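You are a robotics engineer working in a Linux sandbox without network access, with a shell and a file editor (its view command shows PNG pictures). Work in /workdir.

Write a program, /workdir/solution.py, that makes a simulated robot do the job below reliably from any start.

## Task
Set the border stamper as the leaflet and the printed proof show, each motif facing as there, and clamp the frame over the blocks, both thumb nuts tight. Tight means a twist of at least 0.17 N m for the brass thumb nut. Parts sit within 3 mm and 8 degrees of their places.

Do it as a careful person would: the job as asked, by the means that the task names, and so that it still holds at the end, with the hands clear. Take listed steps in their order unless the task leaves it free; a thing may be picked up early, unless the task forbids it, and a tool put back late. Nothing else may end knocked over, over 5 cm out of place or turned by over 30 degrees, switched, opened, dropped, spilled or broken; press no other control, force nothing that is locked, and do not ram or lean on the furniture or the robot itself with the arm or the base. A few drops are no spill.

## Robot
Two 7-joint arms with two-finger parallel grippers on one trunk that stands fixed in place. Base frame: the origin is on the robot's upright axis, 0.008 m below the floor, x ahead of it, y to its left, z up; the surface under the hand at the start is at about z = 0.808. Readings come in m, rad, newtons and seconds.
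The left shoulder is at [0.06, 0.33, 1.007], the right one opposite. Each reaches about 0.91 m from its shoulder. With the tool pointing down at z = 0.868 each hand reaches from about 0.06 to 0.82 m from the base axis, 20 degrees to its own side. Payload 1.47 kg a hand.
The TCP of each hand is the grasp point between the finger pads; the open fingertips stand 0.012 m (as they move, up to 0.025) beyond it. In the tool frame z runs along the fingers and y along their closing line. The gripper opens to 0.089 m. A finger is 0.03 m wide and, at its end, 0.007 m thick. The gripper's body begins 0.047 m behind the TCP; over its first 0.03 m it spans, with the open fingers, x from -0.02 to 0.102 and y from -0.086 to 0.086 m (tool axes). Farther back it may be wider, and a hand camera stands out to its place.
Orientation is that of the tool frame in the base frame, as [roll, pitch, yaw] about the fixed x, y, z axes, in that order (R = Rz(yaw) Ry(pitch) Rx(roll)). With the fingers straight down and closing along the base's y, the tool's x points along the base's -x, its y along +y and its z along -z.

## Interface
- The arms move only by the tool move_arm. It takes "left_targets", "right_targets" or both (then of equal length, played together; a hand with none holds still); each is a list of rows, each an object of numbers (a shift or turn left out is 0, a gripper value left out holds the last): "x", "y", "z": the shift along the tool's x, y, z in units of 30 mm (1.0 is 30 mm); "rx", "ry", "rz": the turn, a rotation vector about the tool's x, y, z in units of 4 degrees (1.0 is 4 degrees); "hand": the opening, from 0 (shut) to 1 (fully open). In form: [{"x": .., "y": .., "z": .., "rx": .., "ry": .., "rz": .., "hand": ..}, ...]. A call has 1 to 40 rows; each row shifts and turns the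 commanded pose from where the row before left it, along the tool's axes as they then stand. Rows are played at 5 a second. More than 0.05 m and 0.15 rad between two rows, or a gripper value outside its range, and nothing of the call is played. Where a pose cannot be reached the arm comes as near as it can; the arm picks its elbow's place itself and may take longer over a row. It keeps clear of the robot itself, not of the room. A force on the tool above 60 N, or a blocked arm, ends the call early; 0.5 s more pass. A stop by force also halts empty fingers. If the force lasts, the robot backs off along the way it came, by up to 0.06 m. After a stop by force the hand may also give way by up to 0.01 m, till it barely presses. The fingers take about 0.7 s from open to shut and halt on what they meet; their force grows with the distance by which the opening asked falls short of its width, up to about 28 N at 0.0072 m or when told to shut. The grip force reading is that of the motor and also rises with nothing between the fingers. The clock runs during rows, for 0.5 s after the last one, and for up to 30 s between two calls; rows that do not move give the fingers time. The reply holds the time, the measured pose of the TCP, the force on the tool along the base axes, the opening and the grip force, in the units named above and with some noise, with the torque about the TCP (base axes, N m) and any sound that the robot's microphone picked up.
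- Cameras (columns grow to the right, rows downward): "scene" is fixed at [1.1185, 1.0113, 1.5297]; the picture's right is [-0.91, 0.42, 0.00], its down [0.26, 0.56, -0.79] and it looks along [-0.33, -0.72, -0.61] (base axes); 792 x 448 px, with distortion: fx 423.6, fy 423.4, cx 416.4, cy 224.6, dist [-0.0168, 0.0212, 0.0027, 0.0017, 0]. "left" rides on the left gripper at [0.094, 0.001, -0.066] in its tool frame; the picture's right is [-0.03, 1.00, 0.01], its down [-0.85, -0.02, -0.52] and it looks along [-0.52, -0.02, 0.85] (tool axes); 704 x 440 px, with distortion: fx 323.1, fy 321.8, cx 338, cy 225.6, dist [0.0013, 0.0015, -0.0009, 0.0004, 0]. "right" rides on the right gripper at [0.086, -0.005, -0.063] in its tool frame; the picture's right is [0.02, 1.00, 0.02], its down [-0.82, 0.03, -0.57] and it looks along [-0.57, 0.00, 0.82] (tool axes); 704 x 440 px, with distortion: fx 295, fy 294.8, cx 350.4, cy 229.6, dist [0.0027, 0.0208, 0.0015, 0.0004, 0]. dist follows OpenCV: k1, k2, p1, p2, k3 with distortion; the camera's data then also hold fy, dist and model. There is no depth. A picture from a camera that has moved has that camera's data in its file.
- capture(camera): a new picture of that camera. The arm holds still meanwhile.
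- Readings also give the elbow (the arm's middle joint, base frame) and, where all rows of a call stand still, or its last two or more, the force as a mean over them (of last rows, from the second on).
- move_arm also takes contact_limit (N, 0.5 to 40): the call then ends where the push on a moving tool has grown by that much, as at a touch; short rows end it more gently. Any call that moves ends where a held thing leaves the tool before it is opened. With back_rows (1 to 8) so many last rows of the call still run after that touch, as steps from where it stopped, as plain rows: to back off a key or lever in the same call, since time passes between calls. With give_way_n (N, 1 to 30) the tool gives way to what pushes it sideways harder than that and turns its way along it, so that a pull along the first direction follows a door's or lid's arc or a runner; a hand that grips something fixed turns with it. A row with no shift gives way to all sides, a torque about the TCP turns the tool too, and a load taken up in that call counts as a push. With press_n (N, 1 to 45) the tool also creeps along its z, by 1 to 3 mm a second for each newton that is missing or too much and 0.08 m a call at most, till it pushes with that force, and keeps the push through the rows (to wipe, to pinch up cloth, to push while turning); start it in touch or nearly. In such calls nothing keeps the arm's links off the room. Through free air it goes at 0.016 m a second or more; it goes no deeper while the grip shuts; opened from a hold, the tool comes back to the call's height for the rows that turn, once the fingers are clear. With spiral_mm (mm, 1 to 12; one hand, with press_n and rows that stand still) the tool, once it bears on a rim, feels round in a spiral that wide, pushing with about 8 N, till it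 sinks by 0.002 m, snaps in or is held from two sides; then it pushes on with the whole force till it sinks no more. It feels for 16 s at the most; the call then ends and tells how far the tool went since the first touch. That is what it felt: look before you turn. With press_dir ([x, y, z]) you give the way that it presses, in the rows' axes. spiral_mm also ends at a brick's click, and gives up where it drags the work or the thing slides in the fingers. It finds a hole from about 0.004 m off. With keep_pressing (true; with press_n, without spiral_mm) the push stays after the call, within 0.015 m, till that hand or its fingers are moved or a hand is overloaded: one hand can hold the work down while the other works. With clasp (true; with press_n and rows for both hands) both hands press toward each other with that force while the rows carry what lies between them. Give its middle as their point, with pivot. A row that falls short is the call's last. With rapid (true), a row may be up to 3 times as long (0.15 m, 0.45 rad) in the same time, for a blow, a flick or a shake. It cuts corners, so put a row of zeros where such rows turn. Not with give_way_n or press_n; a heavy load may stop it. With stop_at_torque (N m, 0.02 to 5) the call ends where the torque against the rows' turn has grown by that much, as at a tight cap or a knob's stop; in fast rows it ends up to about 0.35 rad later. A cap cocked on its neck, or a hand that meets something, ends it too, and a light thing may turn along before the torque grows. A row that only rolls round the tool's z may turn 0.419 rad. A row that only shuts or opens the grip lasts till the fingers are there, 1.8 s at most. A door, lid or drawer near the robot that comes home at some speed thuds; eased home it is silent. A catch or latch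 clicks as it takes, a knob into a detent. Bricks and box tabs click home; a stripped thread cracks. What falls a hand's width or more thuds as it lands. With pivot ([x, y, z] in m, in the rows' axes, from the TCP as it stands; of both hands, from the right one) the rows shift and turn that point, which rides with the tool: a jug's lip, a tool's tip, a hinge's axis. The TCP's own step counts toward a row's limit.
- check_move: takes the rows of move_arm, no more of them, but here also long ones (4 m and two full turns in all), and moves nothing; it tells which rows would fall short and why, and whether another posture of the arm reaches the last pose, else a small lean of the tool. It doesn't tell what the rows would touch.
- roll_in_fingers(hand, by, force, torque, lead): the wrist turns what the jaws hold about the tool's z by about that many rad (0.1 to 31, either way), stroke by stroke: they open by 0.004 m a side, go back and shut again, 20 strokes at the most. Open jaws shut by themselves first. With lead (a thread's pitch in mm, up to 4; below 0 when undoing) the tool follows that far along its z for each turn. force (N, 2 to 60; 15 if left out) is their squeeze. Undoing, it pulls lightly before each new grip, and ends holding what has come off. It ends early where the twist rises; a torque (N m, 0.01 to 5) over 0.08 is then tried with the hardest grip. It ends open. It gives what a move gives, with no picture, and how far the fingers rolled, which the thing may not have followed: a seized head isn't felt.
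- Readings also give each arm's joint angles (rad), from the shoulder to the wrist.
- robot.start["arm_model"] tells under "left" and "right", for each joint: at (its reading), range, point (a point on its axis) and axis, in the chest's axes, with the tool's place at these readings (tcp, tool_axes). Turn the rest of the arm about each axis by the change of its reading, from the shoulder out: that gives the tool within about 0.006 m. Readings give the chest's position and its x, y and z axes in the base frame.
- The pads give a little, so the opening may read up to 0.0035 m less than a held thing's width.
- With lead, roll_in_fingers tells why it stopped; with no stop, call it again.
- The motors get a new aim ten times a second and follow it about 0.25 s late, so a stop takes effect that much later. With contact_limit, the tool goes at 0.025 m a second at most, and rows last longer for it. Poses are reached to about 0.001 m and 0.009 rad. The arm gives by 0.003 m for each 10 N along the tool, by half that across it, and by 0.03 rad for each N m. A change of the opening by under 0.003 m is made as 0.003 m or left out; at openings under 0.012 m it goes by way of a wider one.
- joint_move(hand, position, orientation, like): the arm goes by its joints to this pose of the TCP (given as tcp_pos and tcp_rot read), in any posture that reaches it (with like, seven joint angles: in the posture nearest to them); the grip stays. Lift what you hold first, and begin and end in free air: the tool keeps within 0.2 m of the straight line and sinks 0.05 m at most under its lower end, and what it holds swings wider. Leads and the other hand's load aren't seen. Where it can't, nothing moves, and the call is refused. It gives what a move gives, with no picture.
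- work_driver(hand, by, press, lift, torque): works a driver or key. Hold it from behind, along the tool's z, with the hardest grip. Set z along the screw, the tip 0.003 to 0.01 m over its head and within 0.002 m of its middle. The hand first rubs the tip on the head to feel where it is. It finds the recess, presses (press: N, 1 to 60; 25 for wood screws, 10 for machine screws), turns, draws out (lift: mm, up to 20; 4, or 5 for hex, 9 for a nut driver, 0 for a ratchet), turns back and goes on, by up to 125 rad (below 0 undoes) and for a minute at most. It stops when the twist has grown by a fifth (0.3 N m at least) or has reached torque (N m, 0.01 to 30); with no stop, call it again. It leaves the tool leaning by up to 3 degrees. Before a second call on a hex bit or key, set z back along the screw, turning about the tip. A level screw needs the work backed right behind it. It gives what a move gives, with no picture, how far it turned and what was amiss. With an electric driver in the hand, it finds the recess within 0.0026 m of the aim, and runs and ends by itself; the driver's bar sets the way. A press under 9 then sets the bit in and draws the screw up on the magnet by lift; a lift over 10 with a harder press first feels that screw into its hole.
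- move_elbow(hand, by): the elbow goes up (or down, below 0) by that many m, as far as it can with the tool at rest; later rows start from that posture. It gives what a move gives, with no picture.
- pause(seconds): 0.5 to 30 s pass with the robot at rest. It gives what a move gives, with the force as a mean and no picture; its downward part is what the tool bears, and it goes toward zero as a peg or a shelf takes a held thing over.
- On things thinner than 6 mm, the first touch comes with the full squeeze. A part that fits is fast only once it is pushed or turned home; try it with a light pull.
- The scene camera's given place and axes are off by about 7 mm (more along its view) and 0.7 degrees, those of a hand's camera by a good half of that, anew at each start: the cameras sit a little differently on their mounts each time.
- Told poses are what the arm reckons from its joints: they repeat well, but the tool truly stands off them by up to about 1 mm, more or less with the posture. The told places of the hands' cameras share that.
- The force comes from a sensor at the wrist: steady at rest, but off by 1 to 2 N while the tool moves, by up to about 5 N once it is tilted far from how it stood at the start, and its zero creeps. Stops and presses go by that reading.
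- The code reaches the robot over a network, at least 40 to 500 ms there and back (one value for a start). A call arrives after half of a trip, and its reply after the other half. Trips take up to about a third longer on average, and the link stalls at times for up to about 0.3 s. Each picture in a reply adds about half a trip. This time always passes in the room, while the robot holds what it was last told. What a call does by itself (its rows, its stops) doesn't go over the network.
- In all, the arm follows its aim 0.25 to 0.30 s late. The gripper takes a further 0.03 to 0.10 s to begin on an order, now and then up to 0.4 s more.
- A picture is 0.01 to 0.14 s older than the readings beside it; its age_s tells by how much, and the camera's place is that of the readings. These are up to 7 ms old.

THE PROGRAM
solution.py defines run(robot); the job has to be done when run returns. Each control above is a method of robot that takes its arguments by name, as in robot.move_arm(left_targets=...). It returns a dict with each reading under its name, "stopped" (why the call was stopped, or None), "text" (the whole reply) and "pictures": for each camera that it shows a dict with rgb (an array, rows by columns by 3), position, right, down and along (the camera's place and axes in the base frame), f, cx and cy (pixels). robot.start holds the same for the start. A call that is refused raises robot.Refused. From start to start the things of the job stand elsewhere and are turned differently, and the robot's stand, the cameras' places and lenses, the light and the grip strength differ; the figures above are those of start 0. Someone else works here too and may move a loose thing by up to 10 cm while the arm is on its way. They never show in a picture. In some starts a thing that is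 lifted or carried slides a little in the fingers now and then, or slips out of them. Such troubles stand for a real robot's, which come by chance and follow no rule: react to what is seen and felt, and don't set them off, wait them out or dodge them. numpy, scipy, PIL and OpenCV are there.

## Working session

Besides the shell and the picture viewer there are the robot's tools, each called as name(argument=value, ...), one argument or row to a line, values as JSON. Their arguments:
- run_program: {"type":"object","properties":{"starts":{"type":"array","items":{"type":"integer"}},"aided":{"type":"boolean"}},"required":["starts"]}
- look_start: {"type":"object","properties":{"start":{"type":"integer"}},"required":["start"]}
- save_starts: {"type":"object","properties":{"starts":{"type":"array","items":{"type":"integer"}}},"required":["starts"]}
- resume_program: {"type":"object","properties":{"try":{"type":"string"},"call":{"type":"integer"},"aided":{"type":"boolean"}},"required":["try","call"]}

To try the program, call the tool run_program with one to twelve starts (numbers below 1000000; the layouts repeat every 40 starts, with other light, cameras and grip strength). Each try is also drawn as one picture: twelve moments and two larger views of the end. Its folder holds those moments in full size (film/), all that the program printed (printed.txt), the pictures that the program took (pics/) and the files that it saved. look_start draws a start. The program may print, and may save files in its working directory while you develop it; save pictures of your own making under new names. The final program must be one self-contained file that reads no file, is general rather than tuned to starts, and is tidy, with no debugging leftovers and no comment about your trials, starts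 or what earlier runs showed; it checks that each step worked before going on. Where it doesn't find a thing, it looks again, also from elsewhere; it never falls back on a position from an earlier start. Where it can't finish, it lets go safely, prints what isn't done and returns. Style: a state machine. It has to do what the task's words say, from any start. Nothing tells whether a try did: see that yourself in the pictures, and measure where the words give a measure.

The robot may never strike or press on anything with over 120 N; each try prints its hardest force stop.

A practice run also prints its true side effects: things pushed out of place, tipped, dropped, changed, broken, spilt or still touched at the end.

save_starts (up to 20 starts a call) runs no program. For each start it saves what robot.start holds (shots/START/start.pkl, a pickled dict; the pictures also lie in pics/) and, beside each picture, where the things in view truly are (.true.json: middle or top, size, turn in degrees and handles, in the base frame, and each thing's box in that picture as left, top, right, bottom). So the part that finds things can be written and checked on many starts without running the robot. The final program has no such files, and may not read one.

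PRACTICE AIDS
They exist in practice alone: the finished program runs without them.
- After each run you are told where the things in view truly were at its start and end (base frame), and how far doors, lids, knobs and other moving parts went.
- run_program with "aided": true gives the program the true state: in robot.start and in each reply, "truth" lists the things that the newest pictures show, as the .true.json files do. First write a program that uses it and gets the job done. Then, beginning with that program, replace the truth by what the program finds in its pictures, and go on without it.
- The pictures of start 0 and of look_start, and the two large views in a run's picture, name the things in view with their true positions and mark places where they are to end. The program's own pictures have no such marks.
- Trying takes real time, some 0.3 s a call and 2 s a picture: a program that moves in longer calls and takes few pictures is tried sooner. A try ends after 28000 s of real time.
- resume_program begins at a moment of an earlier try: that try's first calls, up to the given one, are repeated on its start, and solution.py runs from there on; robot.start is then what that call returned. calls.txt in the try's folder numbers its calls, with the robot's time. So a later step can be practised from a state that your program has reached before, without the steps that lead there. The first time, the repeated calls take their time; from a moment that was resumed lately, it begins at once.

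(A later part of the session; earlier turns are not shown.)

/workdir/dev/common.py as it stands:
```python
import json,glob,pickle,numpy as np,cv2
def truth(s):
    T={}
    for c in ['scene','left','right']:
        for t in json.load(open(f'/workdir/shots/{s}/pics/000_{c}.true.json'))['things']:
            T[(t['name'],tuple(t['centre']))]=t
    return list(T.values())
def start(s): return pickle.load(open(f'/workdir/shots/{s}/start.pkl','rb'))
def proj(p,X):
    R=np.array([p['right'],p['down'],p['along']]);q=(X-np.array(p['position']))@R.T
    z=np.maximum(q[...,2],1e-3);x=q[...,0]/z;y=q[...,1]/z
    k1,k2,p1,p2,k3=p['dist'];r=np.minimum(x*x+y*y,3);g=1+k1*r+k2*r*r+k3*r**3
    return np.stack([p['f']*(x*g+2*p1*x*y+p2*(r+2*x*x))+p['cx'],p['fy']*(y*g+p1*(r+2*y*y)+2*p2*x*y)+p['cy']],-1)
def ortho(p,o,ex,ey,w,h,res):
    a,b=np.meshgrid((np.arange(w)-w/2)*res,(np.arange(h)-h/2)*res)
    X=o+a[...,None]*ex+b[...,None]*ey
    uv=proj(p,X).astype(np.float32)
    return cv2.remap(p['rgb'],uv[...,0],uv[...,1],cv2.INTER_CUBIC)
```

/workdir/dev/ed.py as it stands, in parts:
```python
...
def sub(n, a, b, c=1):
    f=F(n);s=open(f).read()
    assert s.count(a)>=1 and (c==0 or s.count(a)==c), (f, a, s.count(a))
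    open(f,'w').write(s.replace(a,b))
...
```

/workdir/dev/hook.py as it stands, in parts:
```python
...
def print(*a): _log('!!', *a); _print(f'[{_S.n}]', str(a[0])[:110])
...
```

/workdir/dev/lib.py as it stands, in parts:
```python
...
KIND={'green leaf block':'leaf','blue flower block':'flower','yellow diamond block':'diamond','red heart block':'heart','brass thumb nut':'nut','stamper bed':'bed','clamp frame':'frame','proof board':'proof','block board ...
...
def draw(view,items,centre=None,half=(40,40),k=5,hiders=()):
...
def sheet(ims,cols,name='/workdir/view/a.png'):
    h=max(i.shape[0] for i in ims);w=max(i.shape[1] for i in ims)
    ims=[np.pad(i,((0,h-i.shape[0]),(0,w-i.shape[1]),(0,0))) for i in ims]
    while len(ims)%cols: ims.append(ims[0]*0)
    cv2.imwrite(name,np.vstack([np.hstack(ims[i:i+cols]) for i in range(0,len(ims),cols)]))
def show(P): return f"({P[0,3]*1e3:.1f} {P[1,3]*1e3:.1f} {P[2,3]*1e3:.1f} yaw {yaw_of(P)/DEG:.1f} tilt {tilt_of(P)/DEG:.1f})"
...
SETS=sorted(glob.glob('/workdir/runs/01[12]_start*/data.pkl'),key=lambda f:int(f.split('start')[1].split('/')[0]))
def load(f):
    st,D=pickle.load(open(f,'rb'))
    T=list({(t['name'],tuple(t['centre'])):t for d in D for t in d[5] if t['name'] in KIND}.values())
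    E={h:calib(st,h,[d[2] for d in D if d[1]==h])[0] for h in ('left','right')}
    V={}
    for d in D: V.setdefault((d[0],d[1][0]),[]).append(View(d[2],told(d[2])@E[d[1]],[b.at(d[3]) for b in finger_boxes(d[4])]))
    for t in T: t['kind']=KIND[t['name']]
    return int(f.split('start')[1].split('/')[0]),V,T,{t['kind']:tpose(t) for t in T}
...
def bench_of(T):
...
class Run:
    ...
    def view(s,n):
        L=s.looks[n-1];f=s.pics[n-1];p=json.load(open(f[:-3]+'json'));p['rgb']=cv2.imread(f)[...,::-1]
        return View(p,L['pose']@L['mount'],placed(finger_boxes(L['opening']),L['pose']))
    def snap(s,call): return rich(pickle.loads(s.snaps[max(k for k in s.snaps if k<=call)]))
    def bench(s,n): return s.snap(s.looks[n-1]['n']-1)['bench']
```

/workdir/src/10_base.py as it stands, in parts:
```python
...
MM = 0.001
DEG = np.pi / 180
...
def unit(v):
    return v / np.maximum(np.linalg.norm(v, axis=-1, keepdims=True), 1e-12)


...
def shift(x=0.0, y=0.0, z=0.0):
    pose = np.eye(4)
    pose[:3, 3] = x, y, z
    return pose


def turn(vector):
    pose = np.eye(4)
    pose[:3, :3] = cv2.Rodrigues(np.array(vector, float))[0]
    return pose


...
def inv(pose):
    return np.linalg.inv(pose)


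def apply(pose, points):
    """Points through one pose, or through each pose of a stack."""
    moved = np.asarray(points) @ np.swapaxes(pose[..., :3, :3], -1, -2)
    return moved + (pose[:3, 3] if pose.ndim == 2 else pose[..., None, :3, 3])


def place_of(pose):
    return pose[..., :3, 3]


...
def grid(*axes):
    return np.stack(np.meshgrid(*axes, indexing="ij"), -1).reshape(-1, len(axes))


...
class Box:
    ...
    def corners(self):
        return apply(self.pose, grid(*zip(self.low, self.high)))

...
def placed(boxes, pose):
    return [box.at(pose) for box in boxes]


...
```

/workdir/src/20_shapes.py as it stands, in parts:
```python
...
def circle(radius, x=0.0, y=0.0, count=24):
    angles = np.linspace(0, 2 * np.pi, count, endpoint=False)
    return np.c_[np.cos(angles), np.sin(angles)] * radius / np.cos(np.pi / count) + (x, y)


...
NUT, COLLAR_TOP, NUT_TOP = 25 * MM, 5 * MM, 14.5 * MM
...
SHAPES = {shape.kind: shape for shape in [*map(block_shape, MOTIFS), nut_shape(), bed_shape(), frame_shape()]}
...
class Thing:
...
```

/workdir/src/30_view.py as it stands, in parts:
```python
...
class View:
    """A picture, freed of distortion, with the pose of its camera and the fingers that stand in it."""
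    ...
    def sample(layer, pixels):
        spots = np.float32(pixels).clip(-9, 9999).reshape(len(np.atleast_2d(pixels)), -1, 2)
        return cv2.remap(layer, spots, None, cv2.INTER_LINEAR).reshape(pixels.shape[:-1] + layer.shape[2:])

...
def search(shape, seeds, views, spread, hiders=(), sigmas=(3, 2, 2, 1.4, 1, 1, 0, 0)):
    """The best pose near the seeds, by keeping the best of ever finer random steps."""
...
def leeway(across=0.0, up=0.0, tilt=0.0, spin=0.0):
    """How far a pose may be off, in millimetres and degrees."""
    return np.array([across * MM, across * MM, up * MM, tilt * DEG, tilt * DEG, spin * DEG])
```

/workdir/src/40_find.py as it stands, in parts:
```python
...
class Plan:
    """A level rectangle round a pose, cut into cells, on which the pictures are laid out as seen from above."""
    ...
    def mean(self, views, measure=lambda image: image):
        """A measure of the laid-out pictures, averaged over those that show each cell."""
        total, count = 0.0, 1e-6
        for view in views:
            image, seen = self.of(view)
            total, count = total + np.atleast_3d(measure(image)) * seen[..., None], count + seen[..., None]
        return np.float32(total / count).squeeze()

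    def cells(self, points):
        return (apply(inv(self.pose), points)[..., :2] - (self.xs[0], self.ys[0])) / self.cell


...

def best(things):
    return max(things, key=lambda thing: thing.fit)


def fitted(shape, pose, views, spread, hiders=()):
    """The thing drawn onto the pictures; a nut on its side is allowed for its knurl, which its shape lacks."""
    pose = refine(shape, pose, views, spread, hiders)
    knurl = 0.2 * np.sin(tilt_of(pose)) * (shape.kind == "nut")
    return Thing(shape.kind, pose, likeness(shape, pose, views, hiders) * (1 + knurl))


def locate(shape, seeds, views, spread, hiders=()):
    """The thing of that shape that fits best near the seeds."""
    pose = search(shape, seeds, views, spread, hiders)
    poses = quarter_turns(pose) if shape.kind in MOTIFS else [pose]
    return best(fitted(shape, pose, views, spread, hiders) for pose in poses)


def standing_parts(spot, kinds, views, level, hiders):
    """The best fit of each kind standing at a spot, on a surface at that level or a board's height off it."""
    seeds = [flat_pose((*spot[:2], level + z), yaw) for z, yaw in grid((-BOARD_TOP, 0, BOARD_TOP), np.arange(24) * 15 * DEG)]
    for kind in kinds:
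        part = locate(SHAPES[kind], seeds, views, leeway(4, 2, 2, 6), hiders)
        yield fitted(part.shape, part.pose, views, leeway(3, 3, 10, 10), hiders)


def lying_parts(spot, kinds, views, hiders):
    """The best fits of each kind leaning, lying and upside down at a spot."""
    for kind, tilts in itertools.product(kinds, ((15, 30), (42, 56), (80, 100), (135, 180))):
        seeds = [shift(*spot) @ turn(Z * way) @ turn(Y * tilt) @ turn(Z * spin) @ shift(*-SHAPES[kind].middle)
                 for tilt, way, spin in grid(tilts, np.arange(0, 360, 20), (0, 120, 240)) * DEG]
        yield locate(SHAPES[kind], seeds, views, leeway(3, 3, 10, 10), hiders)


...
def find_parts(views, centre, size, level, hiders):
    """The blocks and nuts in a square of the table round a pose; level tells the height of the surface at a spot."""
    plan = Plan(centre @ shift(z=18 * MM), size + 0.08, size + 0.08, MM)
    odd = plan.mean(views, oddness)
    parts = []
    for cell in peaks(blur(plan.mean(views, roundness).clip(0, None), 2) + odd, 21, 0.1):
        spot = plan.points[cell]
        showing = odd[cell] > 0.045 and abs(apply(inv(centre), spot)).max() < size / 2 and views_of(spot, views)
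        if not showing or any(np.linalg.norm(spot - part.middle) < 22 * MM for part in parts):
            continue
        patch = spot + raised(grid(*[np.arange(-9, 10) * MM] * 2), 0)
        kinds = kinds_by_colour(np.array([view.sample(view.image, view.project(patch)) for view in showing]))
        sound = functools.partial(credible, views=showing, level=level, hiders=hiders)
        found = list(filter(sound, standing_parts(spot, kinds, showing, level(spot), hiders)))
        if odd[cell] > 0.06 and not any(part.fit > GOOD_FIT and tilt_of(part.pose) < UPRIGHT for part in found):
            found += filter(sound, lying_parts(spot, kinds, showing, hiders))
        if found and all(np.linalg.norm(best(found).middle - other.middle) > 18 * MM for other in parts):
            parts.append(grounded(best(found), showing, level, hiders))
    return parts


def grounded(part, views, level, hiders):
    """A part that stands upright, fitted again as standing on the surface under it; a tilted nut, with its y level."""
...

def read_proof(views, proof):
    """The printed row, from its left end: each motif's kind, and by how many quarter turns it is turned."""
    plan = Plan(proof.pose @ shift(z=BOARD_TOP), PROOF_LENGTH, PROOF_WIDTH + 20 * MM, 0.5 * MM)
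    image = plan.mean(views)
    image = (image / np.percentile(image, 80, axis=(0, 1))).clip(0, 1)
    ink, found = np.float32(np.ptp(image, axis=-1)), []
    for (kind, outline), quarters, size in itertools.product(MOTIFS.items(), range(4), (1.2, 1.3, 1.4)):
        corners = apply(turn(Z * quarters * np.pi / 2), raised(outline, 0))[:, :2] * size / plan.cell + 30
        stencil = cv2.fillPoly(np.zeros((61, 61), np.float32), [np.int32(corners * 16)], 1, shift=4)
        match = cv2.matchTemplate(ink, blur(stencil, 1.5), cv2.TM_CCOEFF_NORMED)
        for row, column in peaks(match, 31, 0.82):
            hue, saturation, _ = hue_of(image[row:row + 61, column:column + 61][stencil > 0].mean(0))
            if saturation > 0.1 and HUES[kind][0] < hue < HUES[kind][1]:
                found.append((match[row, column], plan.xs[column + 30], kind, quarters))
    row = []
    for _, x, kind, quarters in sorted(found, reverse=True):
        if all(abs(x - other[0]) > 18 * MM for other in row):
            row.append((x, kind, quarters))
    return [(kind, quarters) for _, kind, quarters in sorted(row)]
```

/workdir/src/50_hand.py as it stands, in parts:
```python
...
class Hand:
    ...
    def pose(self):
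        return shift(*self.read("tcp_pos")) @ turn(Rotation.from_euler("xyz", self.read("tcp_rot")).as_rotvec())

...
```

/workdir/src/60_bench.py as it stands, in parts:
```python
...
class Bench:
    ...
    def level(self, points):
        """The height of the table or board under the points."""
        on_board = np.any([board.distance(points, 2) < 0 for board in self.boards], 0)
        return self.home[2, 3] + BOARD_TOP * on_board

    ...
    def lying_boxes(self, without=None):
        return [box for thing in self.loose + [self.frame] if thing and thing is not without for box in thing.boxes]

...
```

```bash
cd /workdir/dev && cat > t_aim.py <<'E'
from lib import *
runs=['026_start1','026_start2','026_start3','027_start11','031_start1','031_start2','031_start4','031_start25'][int(sys.argv[1])::2]
out=[]
for r in runs:
    R=Run(r)
    for n,L in enumerate(R.looks,1):
        if not L['load'] or L['load'][0]=='frame': continue
        b=R.bench(n);v=R.view(n);kind,lp=L['load'];sh=SHAPES[kind];exp=L['pose']@lp
        T=[t for t in L['truth'] if KIND.get(t['name'])==kind];B=[t for t in L['truth'] if t['name']=='stamper bed']
        if not T or not B: continue
        h=.0145 if kind=='nut' else .023
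        t=min(T,key=lambda t:np.linalg.norm(t['centre']-place_of(exp)));B=B[0]
        b.loose=[p for p in b.loose if p.kind!=kind]
        hid=b.lying_boxes()+placed(sh.boxes,exp)
        res={}
        for name,sp in (('flat',leeway(2.5,0,0,.7)),('z',leeway(2.5,1.2,0,.7)),('zt',leeway(2.5,1.2,.3,.7))):
            bed=locate(b.stamper,b.bed.pose,[v],sp,hid)
            res[name]=np.r_[(apply(bed.pose,Z*.0175)-B['centre'])@b.bed.pose[:3,:3]*1e3,bed.fit]
        closing=lp[1,:3]**2
        firm=fitted(sh,search(sh,exp,[v],leeway(1.5)),[v],leeway(1,0,0,.3))
        slid=fitted(sh,search(sh,exp,[v],np.r_[(1-closing)*4*MM,closing*8*DEG]),[v],leeway(1.5,1.5,.3,.3)+np.r_[0,0,0,closing*5*DEG])
        for name,x in (('firm',firm),('slid',slid),('exp',Thing(kind,exp))):
            res[name]=np.r_[(apply(x.pose,Z*h/2)-t['centre'])@b.bed.pose[:3,:3]*1e3,x.fit]
        s=unit(place_of(v.camera)-place_of(exp))
        out.append((r,n,L['hand'],kind,np.arcsin(s[2])/DEG,np.sign(s@b.bed.pose[:3,0]),res))
pickle.dump(out,open(f'/tmp/aim{sys.argv[1]}.pkl','wb'))
E
cat both.sh; time timeout 560 bash both.sh t_aim.py; cat > t_aim2.py <<'E'
import pickle,numpy as np
np.set_printoptions(precision=2,suppress=True,linewidth=200)
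O=sum((pickle.load(open(f'/tmp/aim{k}.pkl','rb')) for k in (0,1)),[])
for o in O: r=o[-1];r['sel']=r['slid'] if r['slid'][3]>r['firm'][3]+.06 else r['firm']
print(len(O))
for k in O[0][-1]:
    A=np.array([o[-1][k] for o in O]);print(k,'rms',np.sqrt((A[:,:3]**2).mean(0)),'max',abs(A[:,:3]).max(0),'fit',A[:,3].mean().round(2),A[:,3].min().round(2))
for b in ('flat','z','zt'):
  for l in ('firm','slid','sel','exp'):
    A=np.array([(o[-1][b]-o[-1][l])[:3]*(o[5],1,1) for o in O]);print(b,l,'mean',A.mean(0),'rms',np.sqrt((A**2).mean(0)),'top',np.sort(np.hypot(A[:,0],A[:,1]))[-5:])
for o in O:
    if o[4]<40: print(o[:4],round(o[4]),*[f'{k}{o[-1][k].round(1)[:3]}{o[-1][k][3]:.2f}' for k in ('flat','z','firm','slid')])
E
python t_aim2.py
```

```text
export OMP_NUM_THREADS=1 OPENBLAS_NUM_THREADS=1; timeout 560 python $1 0 > o0 2>&1 & timeout 560 python $1 1 > o1 2>&1; wait; cat o0 o1
85
flat rms [2.07 0.6  0.88] max [7.41 2.15 1.81] fit 0.64 0.42
z rms [1.64 0.58 1.19] max [8.23 2.13 5.75] fit 0.67 0.54
zt rms [1.65 0.58 1.13] max [8.14 2.04 5.42] fit 0.68 0.56
firm rms [1.83 0.5  1.44] max [6.96 1.86 6.34] fit 0.63 0.43
slid rms [2.09 0.48 1.72] max [6.64 1.83 6.07] fit 0.66 0.47
exp rms [1.54 0.46 1.44] max [6.99 1.84 6.34] fit 1.0 1.0
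sel rms [1.94 0.5  1.56] max [6.96 1.86 6.34] fit 0.64 0.43
flat firm mean [ 0.4  -0.12 -0.28] rms [1.75 0.76 1.32] top [4.82 4.99 5.42 5.8  6.11]
flat slid mean [ 1.03 -0.09  0.52] rms [1.83 0.73 1.81] top [3.9  4.02 4.07 4.17 5.5 ]
flat sel mean [ 0.46 -0.1  -0.16] rms [1.62 0.76 1.53] top [2.9  4.99 5.42 5.5  5.8 ]
flat exp mean [ 0.12 -0.04 -0.28] rms [1.39 0.7  1.32] top [2.67 3.16 3.67 5.14 5.91]
z firm mean [ 0.47 -0.14 -0.01] rms [1.49 0.75 1.41] top [3.05 3.1  3.29 5.73 6.42]
z slid mean [ 1.1  -0.11  0.79] rms [1.36 0.71 1.39] top [2.25 2.3  2.33 2.34 2.59]
z sel mean [ 0.53 -0.12  0.11] rms [1.23 0.75 1.27] top [2.63 2.82 3.05 3.1  3.29]
z exp mean [ 0.19 -0.06 -0.01] rms [0.95 0.68 1.41] top [2.19 2.19 2.37 2.5  3.95]
zt firm mean [ 0.44 -0.13  0.11] rms [1.43 0.75 1.42] top [2.7  2.81 3.15 5.22 6.26]
zt slid mean [ 1.07 -0.1   0.91] rms [1.35 0.72 1.49] top [2.32 2.33 2.37 2.61 3.08]
zt sel mean [ 0.5  -0.12  0.23] rms [1.2  0.75 1.32] top [2.64 2.7  2.81 3.08 3.15]
zt exp mean [ 0.16 -0.05  0.11] rms [0.88 0.69 1.42] top [2.04 2.11 2.12 2.24 3.8 ]
('031_start4', 80, 'left', 'leaf') 38 flat[-3.5  1.1 -0.8]0.58 z[-0.3  1.   0.8]0.70 firm[-3.4 -0.1 -1.5]0.64 slid[-1.8 -0.2 -0.5]0.66
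('026_start2', 62, 'right', 'leaf') 33 flat[-3.2 -0.3 -1.5]0.48 z[-1.6 -0.  -0.2]0.59 firm[-2.8  0.6 -0.9]0.66 slid[-1.5  0.6 -0.2]0.67
('031_start2', 63, 'left', 'flower') 22 flat[ 1.1 -0.3 -1.5]0.60 z[ 0.2 -0.6 -0.7]0.60 firm[ 5.8  0.8 -1.6]0.63 slid[0.6 0.4 0. ]0.73
('031_start2', 65, 'left', 'leaf') 34 flat[ 0.6 -0.7 -1.5]0.63 z[ 0.3 -0.7 -1. ]0.64 firm[ 3.2  0.3 -0.9]0.70 slid[1.6 0.4 0.1]0.71
('031_start2', 69, 'right', 'heart') 21 flat[-3.7  0.1 -1.5]0.46 z[-1.4  0.3  0.6]0.61 firm[1.7 0.8 1.2]0.70 slid[-0.9  0.6  0.4]0.74
('031_start2', 70, 'right', 'heart') 21 flat[-4.4  1.2 -1.5]0.42 z[-0.8  0.5  0.9]0.61 firm[1.3 0.1 2. ]0.71 slid[-1.4  0.1  1.2]0.74
('031_start2', 71, 'right', 'heart') 21 flat[-3.9 -0.8 -1.5]0.50 z[-1.1 -0.3  0.8]0.62 firm[0.9 0.7 1.1]0.72 slid[-2.   0.7  0.3]0.75
('031_start25', 67, 'left', 'leaf') 34 flat[ 0.6 -0.  -0.1]0.65 z[ 0.8  0.  -0.4]0.65 firm[ 1.4 -0.7  0.2]0.62 slid[ 1.8 -0.6 -0.1]0.63
real	3m4.008s
user	5m27.947s
sys	0m24.208s
```

```bash
cd /workdir && dev/lg 031_start25 495 640 200 | grep -v "    feel\|^.*\] feel"
```

```text
[495 p92] parts nut(474.2 -32.2 -4.9 y-170.1 t2.0)0.64 nut(38.2 -136.1 8.0 y-120.0 t0.0)0.00
[498 p93] confirm left nut (473.2 -32.1 -4.6 y-170.1 t2.5) 0.65 err[-0.5 0.1 -4.9] y-11.2 t180
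[498 p93] !! PUT_NUT: there is no way to take the nut
[498 p93] RECOVER cpu 244
[510 p96] bed True (310.6 -37.9 6.0 y-15.3 t0.0) 0.73 err[-1.8 -0.3 -0.1] y-0.4 t0
[519 p99] parts nut(474.2 -33.0 -5.0 y-100.1 t1.6)0.74 nut(38.2 -136.1 8.0 y-120.0 t0.0)0.00
[519 p99] COUNT_PARTS cpu 288
[519 p99] PUT_NUT cpu 288
[521 p99] UNTWIST left [-0. -0.2 0. 1.7 0. 1.7 0. ]
[530 p102] parts nut(474.1 -32.5 -4.8 y-125.9 t2.0)0.64 nut(38.2 -136.1 8.0 y-120.0 t0.0)0.00
[533 p103] confirm left nut (473.9 -32.4 -4.9 y-125.9 t2.3) 0.65 err[-0.7 -0.3 -5.2] y3.0 t180
[536 p103] held nut 25.9 (0.2 -0.0 33.5 y-150.0 t180.0)
[540 p104] load (-0.4 0.3 33.5 y-150.0 t180.0) err[ 0.5 -0.9 -5.3] y3.5 t177
[540 p104] bed True (311.2 -37.6 6.0 y-15.4 t0.0) 0.73 err[-1.5 -0.9 -0.1] y-0.6 t0
[542 p104] FIT True left nut tool off [0.2 0. 2.6] lean 0 head -180
[544 p104] TIGHTEN_NUT cpu 295
[548 p104] held nut 25.9 (-0.1 -0.0 32.0 y-0.0 t179.9)
[549 p104] press [0.8671, 1.1702]
[550 p104] roll None 14.992 z 0.8643 
[551 p104] roll the grip shut on nothing 14.312 z 0.8666 _elbow: [-0.089, -0.3221, 1.2651]|chest position: [0.0, 0.0, 1.0069]|chest axes: [[1.0, 0.0, 0.0], [0.0, 1.0, 0.0], [0.0, 0.0, 1.0]]|fingers ro
[552 p104] roll None 0.506 z 0.8663 
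[553 p104] roll the twist at the wrist rose to the torque asked for 4.52 z 0.8656 1.2651]|chest position: [0.0, 0.0, 1.0069]|chest axes: [[1.0, 0.0, 0.0], [0.0, 1.0, 0.0], [0.0, 0.0, 1.0]]|fingers rol
[554 p104] roll the twist at the wrist rose to the torque asked for 0.157 z 0.8656 1.2651]|chest position: [0.0, 0.0, 1.0069]|chest axes: [[1.0, 0.0, 0.0], [0.0, 1.0, 0.0], [0.0, 0.0, 1.0]]|fingers ro
[565 p107] bed True (310.7 -38.1 6.0 y-15.4 t0.0) 0.73 err[-1. -0.4 -0.1] y-0.6 t0
[574 p110] bed True (309.7 -37.9 6.0 y-15.6 t0.0) 0.66 err[-0.8 0.6 -0.1] y-0.7 t0
[574 p110] sits True nut (0.2 -0.5 -5.2 y-8.4 t3.0) 0.67 err[-0.8 -0.1 -6. ] y-4.1 t180
[574 p110] PUT_NUT cpu 312
[576 p110] UNTWIST left [ 0. -0.2 0. 1.7 -0. 1.7 -0. ]
[585 p113] parts nut(33.6 -142.9 8.0 y-63.9 t0.0)0.82
[588 p114] confirm left nut (33.1 -142.8 8.0 y-63.9 t0.0) 0.73 err[ 0.4 0.7 -0.3] y11.9 t0
[591 p114] held nut 25.2 (-0.0 -0.0 33.7 y120.0 t179.9)
[595 p115] load (-0.1 -0.0 33.7 y120.0 t179.9) err[-0.8 -1.2 -0.1] y12.2 t0
[595 p115] bed True (311.1 -36.6 6.0 y-15.6 t0.0) 0.71 err[ 0.5 -0.7 -0.1] y-0.7 t0
[597 p115] FIT True left nut tool off [-0.1 -0.3 -0.6] lean 0 head -180
[599 p115] TIGHTEN_NUT cpu 319
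[604 p115] held nut 25.6 (-0.0 -0.0 32.0 y0.0 t179.6)
[605 p115] press [0.8668, 1.1702]
[606 p115] roll None 14.992 z 0.864 
[607 p115] roll None 14.992 z 0.8615 
[608 p115] roll the twist at the wrist rose to the torque asked for 4.259 z 0.8613 1.2651]|chest position: [0.0, 0.0, 1.0069]|chest axes: [[1.0, 0.0, 0.0], [0.0, 1.0, 0.0], [0.0, 0.0, 1.0]]|fingers ro
[609 p115] roll the twist at the wrist rose to the torque asked for 0.017 z 0.8613 1.2651]|chest position: [0.0, 0.0, 1.0069]|chest axes: [[1.0, 0.0, 0.0], [0.0, 1.0, 0.0], [0.0, 0.0, 1.0]]|fingers ro
[620 p118] bed True (310.4 -40.5 6.0 y-16.8 t0.0) 0.73 err[-1.4 -1.2 -0.1] y0.1 t0
[629 p121] bed True (310.7 -39.9 6.0 y-16.9 t0.0) 0.73 err[-0.7 -1.4 -0.1] y-0.0 t0
[629 p121] sits True nut (-0.0 0.8 0.2 y-0.3 t2.7) 0.85 err[-1.3 -0.7 -0.6] y-7.3 t0
[629 p121] RETURN_BED cpu 339
[632 p122] bed True (309.0 -38.2 6.0 y-17.0 t0.0) 0.75 err[ 0.9 0.3 -0.1] y-0.1 t0
[635 p122] held bed 56.0 (-157.5 -0.0 24.2 y0.0 t180.0)
```

```bash
cd /workdir && grep -H "sits.* nut" runs/0{19,26,27,31}*/log.txt | sed 's/runs.//; s/.log.txt//' | cut -c1-130; cd dev; cat > t_a.py <<'E'
from lib import *
R=Run('031_start25');ims=[]
for ns in ((87,88,89),(90,91,92),(97,98,99)):
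    V=[R.view(n) for n in ns];b=R.bench(ns[0])
    t=min([t for t in R.looks[ns[0]-1]['truth'] if KIND.get(t['name'])=='nut'],key=lambda t:-t['tilt'])
    c=np.array(t['centre']);sh=SHAPES['nut']
    up=list(standing_parts(c,['nut'],V,b.level(c),[]))
    ly=list(lying_parts(c+Z*.01,['nut'],V,[]))
    tr=locate(sh,shift(*c+Z*.00725)@turn(X*np.pi),V,leeway(1.5,1,1,0))
    print([(show(inv(b.home)@x.pose),round(x.fit,2)) for x in up+ly+[tr]])
    for v in V: ims+=[draw(v,[],c,(30,30),5),draw(v,[(sh,tr.pose)],c,(30,30),5)]
sheet(ims,6)
E
timeout 300 python t_a.py
```

```text
019_start0:[569 p104 1278s]   sits True nut (0.0 0.6 -0.5 y7.5 t3.3) 0.83 err[-0.2 -0.4 -0.6] y-8.0 t0
019_start0:[619 p113 1522s]   sits True nut (0.3 0.4 -0.6 y1.2 t1.7) 0.82 err[ 0.   0.6 -0.6] y5.9 t0
026_start1:[415 p75 958s]   sits True nut (0.7 -0.5 -0.7 y-0.5 t3.4) 0.81 err[ 0.1 -0.1 -1.2] y-8.2 t0
026_start3:[507 p91 1113s]   sits True nut (-0.6 0.7 -0.5 y-11.6 t1.4) 0.86 err[-0.3  1.2  0.5] y-2.9 t1
026_start3:[550 p99 1338s]   sits True nut (0.7 0.1 0.2 y-4.4 t0.5) 0.82 err[-0.6  0.3  0.4] y9.0 t1
027_start11:[577 p105 1548s]   sits True nut (-0.9 -0.1 -0.2 y3.7 t2.7) 0.87 err[-1.5 -0.7 -0.8] y-7.5 t0
027_start11:[619 p113 1793s]   sits True nut (-0.0 0.3 0.1 y1.0 t1.6) 0.87 err[-0.3 -0.2 -0.5] y5.3 t0
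031_start1:[408 p74 1007s]   sits True nut (-1.0 -0.5 -0.5 y-5.3 t4.7) 0.82 err[-0.1  0.3 -0.9] y5.7 t0
031_start1:[482 p89 1307s]   sits True nut (-0.0 -0.4 -0.8 y-4.8 t2.6) 0.83 err[ 0.   0.8 -1.2] y-6.8 t0
031_start25:[574 p110 1598s]   sits True nut (0.2 -0.5 -5.2 y-8.4 t3.0) 0.67 err[-0.8 -0.1 -6. ] y-4.1 t180
031_start25:[629 p121 1868s]   sits True nut (-0.0 0.8 0.2 y-0.3 t2.7) 0.85 err[-1.3 -0.7 -0.6] y-7.3 t0
031_start4:[584 p109 1501s]   sits True nut (-0.4 -0.7 1.3 y-0.2 t2.2) 0.81 err[-0.7  0.4 -0.3] y-7.7 t0
031_start4:[629 p117 1746s]   sits True nut (-0.2 0.6 1.7 y7.5 t3.4) 0.87 err[-0.6 -0.4  0.2] y-8.3 t0
[('(474.1 -33.6 -4.8 yaw 134.0 tilt 3.6)', np.float64(0.73)), ('(474.1 -33.6 -4.8 yaw -77.5 tilt 3.8)', np.float64(0.72)), ('(474.5 -33.3 -4.8 yaw -60.9 tilt 2.6)', np.float64(0.73)), ('(480.5 -29.2 5.3 yaw -44.6 tilt 43.7)', np.float64(0.5)), ('(474.4 -32.6 14.6 yaw -65.8 tilt 177.9)', np.float64(0.83)), ('(474.3 -32.7 14.6 yaw 88.1 tilt 178.8)', np.float64(0.83))]
[('(474.3 -32.4 -4.9 yaw 116.5 tilt 2.1)', np.float64(0.64)), ('(474.1 -32.0 -4.9 yaw 11.0 tilt 2.4)', np.float64(0.64)), ('(471.9 -38.2 -2.2 yaw -54.7 tilt 41.5)', np.float64(0.57)), ('(470.7 -37.6 -2.5 yaw 34.3 tilt 41.4)', np.float64(0.56)), ('(474.7 -32.0 14.5 yaw -123.9 tilt 178.0)', np.float64(0.74)), ('(474.6 -31.9 14.4 yaw 88.1 tilt 178.0)', np.float64(0.75))]
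[('(474.2 -33.0 -5.0 yaw -75.9 tilt 1.9)', np.float64(0.74)), ('(474.3 -33.0 -5.0 yaw -76.2 tilt 1.8)', np.float64(0.74)), ('(474.3 -31.6 -4.2 yaw -93.7 tilt 5.2)', np.float64(0.74)), ('(469.9 -37.9 -1.5 yaw -64.6 tilt 46.2)', np.float64(0.63)), ('(474.3 -32.5 14.4 yaw 44.7 tilt 178.6)', np.float64(0.83)), ('(474.1 -32.6 14.4 yaw 88.1 tilt 178.5)', np.float64(0.83))]
```

View /workdir/view/a.png

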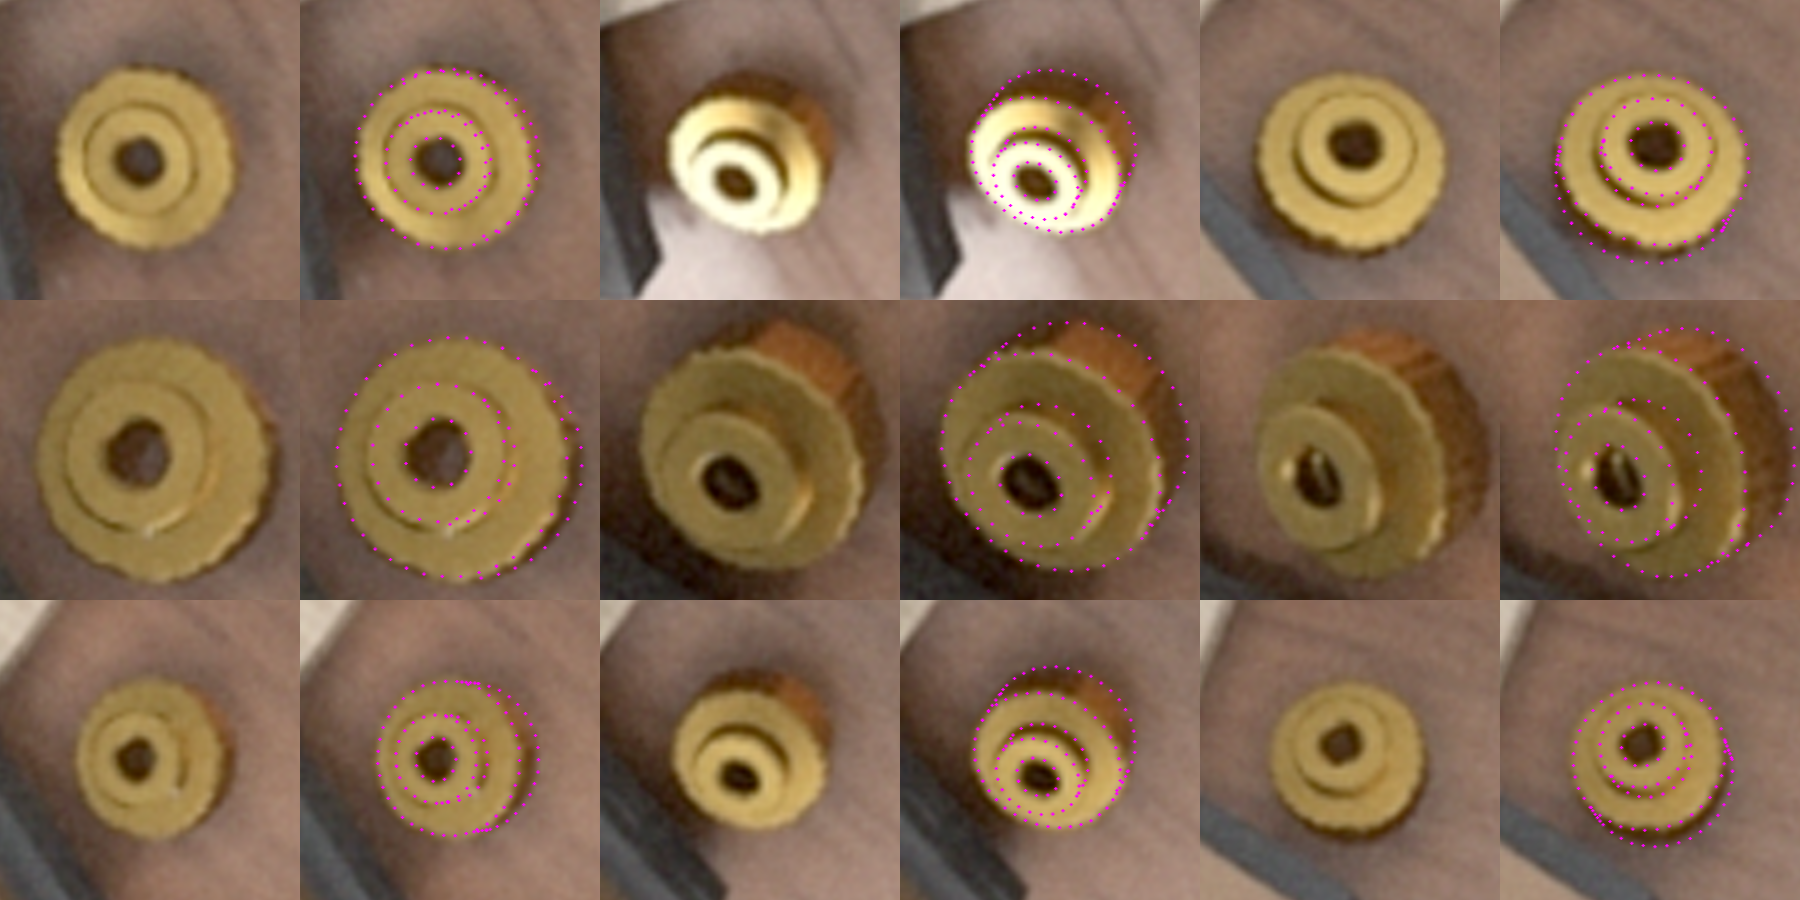

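```bash
cd /workdir/dev && cat ed.py && cat > e1.py <<'E'
from ed import *
# --- finding
sub(40,'''def best(things):''','''def lookalikes(part, views, hiders):
    """A fitted part; with a nut, also the fit that has its knurl in the same place and its collar on the other side."""
    flipped = part.pose @ shift(z=COLLAR_TOP + NUT_TOP) @ turn(X * np.pi)
    return [part, fitted(part.shape, flipped, views, leeway(2, 2, 5), hiders)] if part.kind == "nut" else [part]


def best(things):''')
sub(40,'''            parts.append(grounded(best(found), showing, level, hiders))
''','''            parts.append(grounded(best(filter(sound, lookalikes(best(found), showing, hiders))), showing, level, hiders))
''')
sub(40,'''def read_proof(views, proof):''','''def find_edge(views, home, boards):
    """The table's front edge, which is the clearest long line before the boards: a pose on it, with y pointing inland."""
    plan = Plan(home @ shift(0.25, -0.2), 0.85, 0.36, 2 * MM)
    lengthwise = -plan.mean(views, edge_field)[..., 0]
    lines = np.array([home @ turn(Z * yaw) @ shift(y=y)
                      for yaw, y in grid(np.arange(-12, 12, 0.2) * DEG, np.arange(-0.27, -0.15, 0.001))])
    lines = lines[np.all([apply(inv(lines), board.corners())[..., 1].min(1) > 5 * MM for board in boards], 0)]
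    points = apply(lines, np.arange(-0.1, 0.6, 0.005)[:, None] * X)
    return lines[View.sample(lengthwise, plan.cells(points)).sum(1).argmax()]


def read_proof(views, proof):''')
E
python e1.py && cat > t_edge.py <<'E'
from lib import *
ims=[]
def one(name,V,home,boards):
    t=time.time();E=find_edge(V,home,boards);t=time.time()-t
    P=Plan(home@shift(.25,-.17),.9,.25,2*MM)
    im=(255*P.mean(V)**.8).astype(np.uint8)[...,::-1].copy()
    for x in np.arange(-.15,.65,.04): cv2.circle(im,tuple(np.int32(P.cells(apply(E,x*X))+.5)),1,(0,0,255),-1)
    im=im[::-1].copy();cv2.putText(im,name,(5,118),0,.5,(0,255,255));ims.append(im)
    print(name,show(inv(home)@E),[round(apply(inv(E),b.corners())[:,1].min()*1e3) for b in boards],f'{t:.1f}')
for r in ('031_start2','031_start4','031_start25','031_start1','027_start11','026_start3'):
    R=Run(r);b=R.snap(sorted(R.snaps)[1])['bench']
    n1=max(i for i,L in enumerate(R.looks) if L['n']<=sorted(R.snaps)[1])+1
    one(r,[R.view(n) for n in range(n1-9,n1)],b.home,b.boards)
for f in SETS:
    s,V,T,K=load(f)
    try: b=bench_of(T)
    except KeyError: continue
    one(str(s),[v for k in V for v in V[k]],b.home,b.boards)
print(V.keys())
sheet(ims,4)
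E
timeout 500 python t_edge.py
```

```text
import glob
def F(n): return glob.glob(f'/workdir/src/{n}*')[0] if str(n).isdigit() else n
def sub(n, a, b, c=1):
    f=F(n);s=open(f).read()
    assert s.count(a)>=1 and (c==0 or s.count(a)==c), (f, a, s.count(a))
    open(f,'w').write(s.replace(a,b))
def span(n, a, b, new):
    """replace from start of a up to start of b (b None: end)"""
    f=F(n);s=open(f).read();assert s.count(a)==1,(a,s.count(a))
    i=s.index(a);j=len(s) if b is None else s.index(b,i+1)
    open(f,'w').write(s[:i]+new+s[j:])
031_start2 (25.0 -209.5 0.0 yaw 6.8 tilt 0.0) [41, 49] 0.6
031_start4 (13.8 -197.5 0.0 yaw 4.0 tilt 0.0) [32, 54] 0.6
031_start25 (-5.5 -196.9 0.0 yaw -1.6 tilt 0.0) [34, 57] 0.7
031_start1 (9.8 -214.8 0.0 yaw 2.6 tilt 0.0) [25, 54] 0.6
027_start11 (7.4 -235.9 0.0 yaw 1.8 tilt 0.0) [62, 60] 0.6
026_start3 (-4.5 -214.0 0.0 yaw -1.2 tilt 0.0) [30, 35] 0.9
0 (-6.5 -206.9 0.0 yaw -1.8 tilt 0.0) [40, 56] 0.8
1 (11.3 -215.7 0.0 yaw 3.0 tilt 0.0) [25, 54] 0.7
2 (24.4 -210.6 0.0 yaw 6.6 tilt 0.0) [42, 50] 0.6
5 (21.1 -200.9 0.0 yaw 6.0 tilt 0.0) [42, 45] 0.8
7 (20.7 -227.1 0.0 yaw 5.2 tilt 0.0) [28, 68] 0.7
7 (20.7 -227.1 0.0 yaw 5.2 tilt 0.0) [28, 68] 0.5
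8 (1.6 -234.0 0.0 yaw 0.4 tilt 0.0) [37, 59] 0.7
11 (8.2 -235.9 0.0 yaw 2.0 tilt 0.0) [63, 60] 0.7
12 (-5.7 -203.9 0.0 yaw -1.6 tilt 0.0) [31, 65] 0.7
15 (-22.6 -222.9 0.0 yaw -5.8 tilt 0.0) [19, 55] 0.7
20 (-1.4 -203.0 0.0 yaw -0.4 tilt 0.0) [39, 47] 0.7
24 (-0.0 -234.0 0.0 yaw -0.0 tilt 0.0) [20, 29] 0.7
27 (17.3 -225.3 0.0 yaw 4.4 tilt 0.0) [47, 30] 0.5
dict_keys([('high', 'l'), ('high', 'r'), ('bed', 'l'), ('parts', 'l'), ('parts', 'r')])
```

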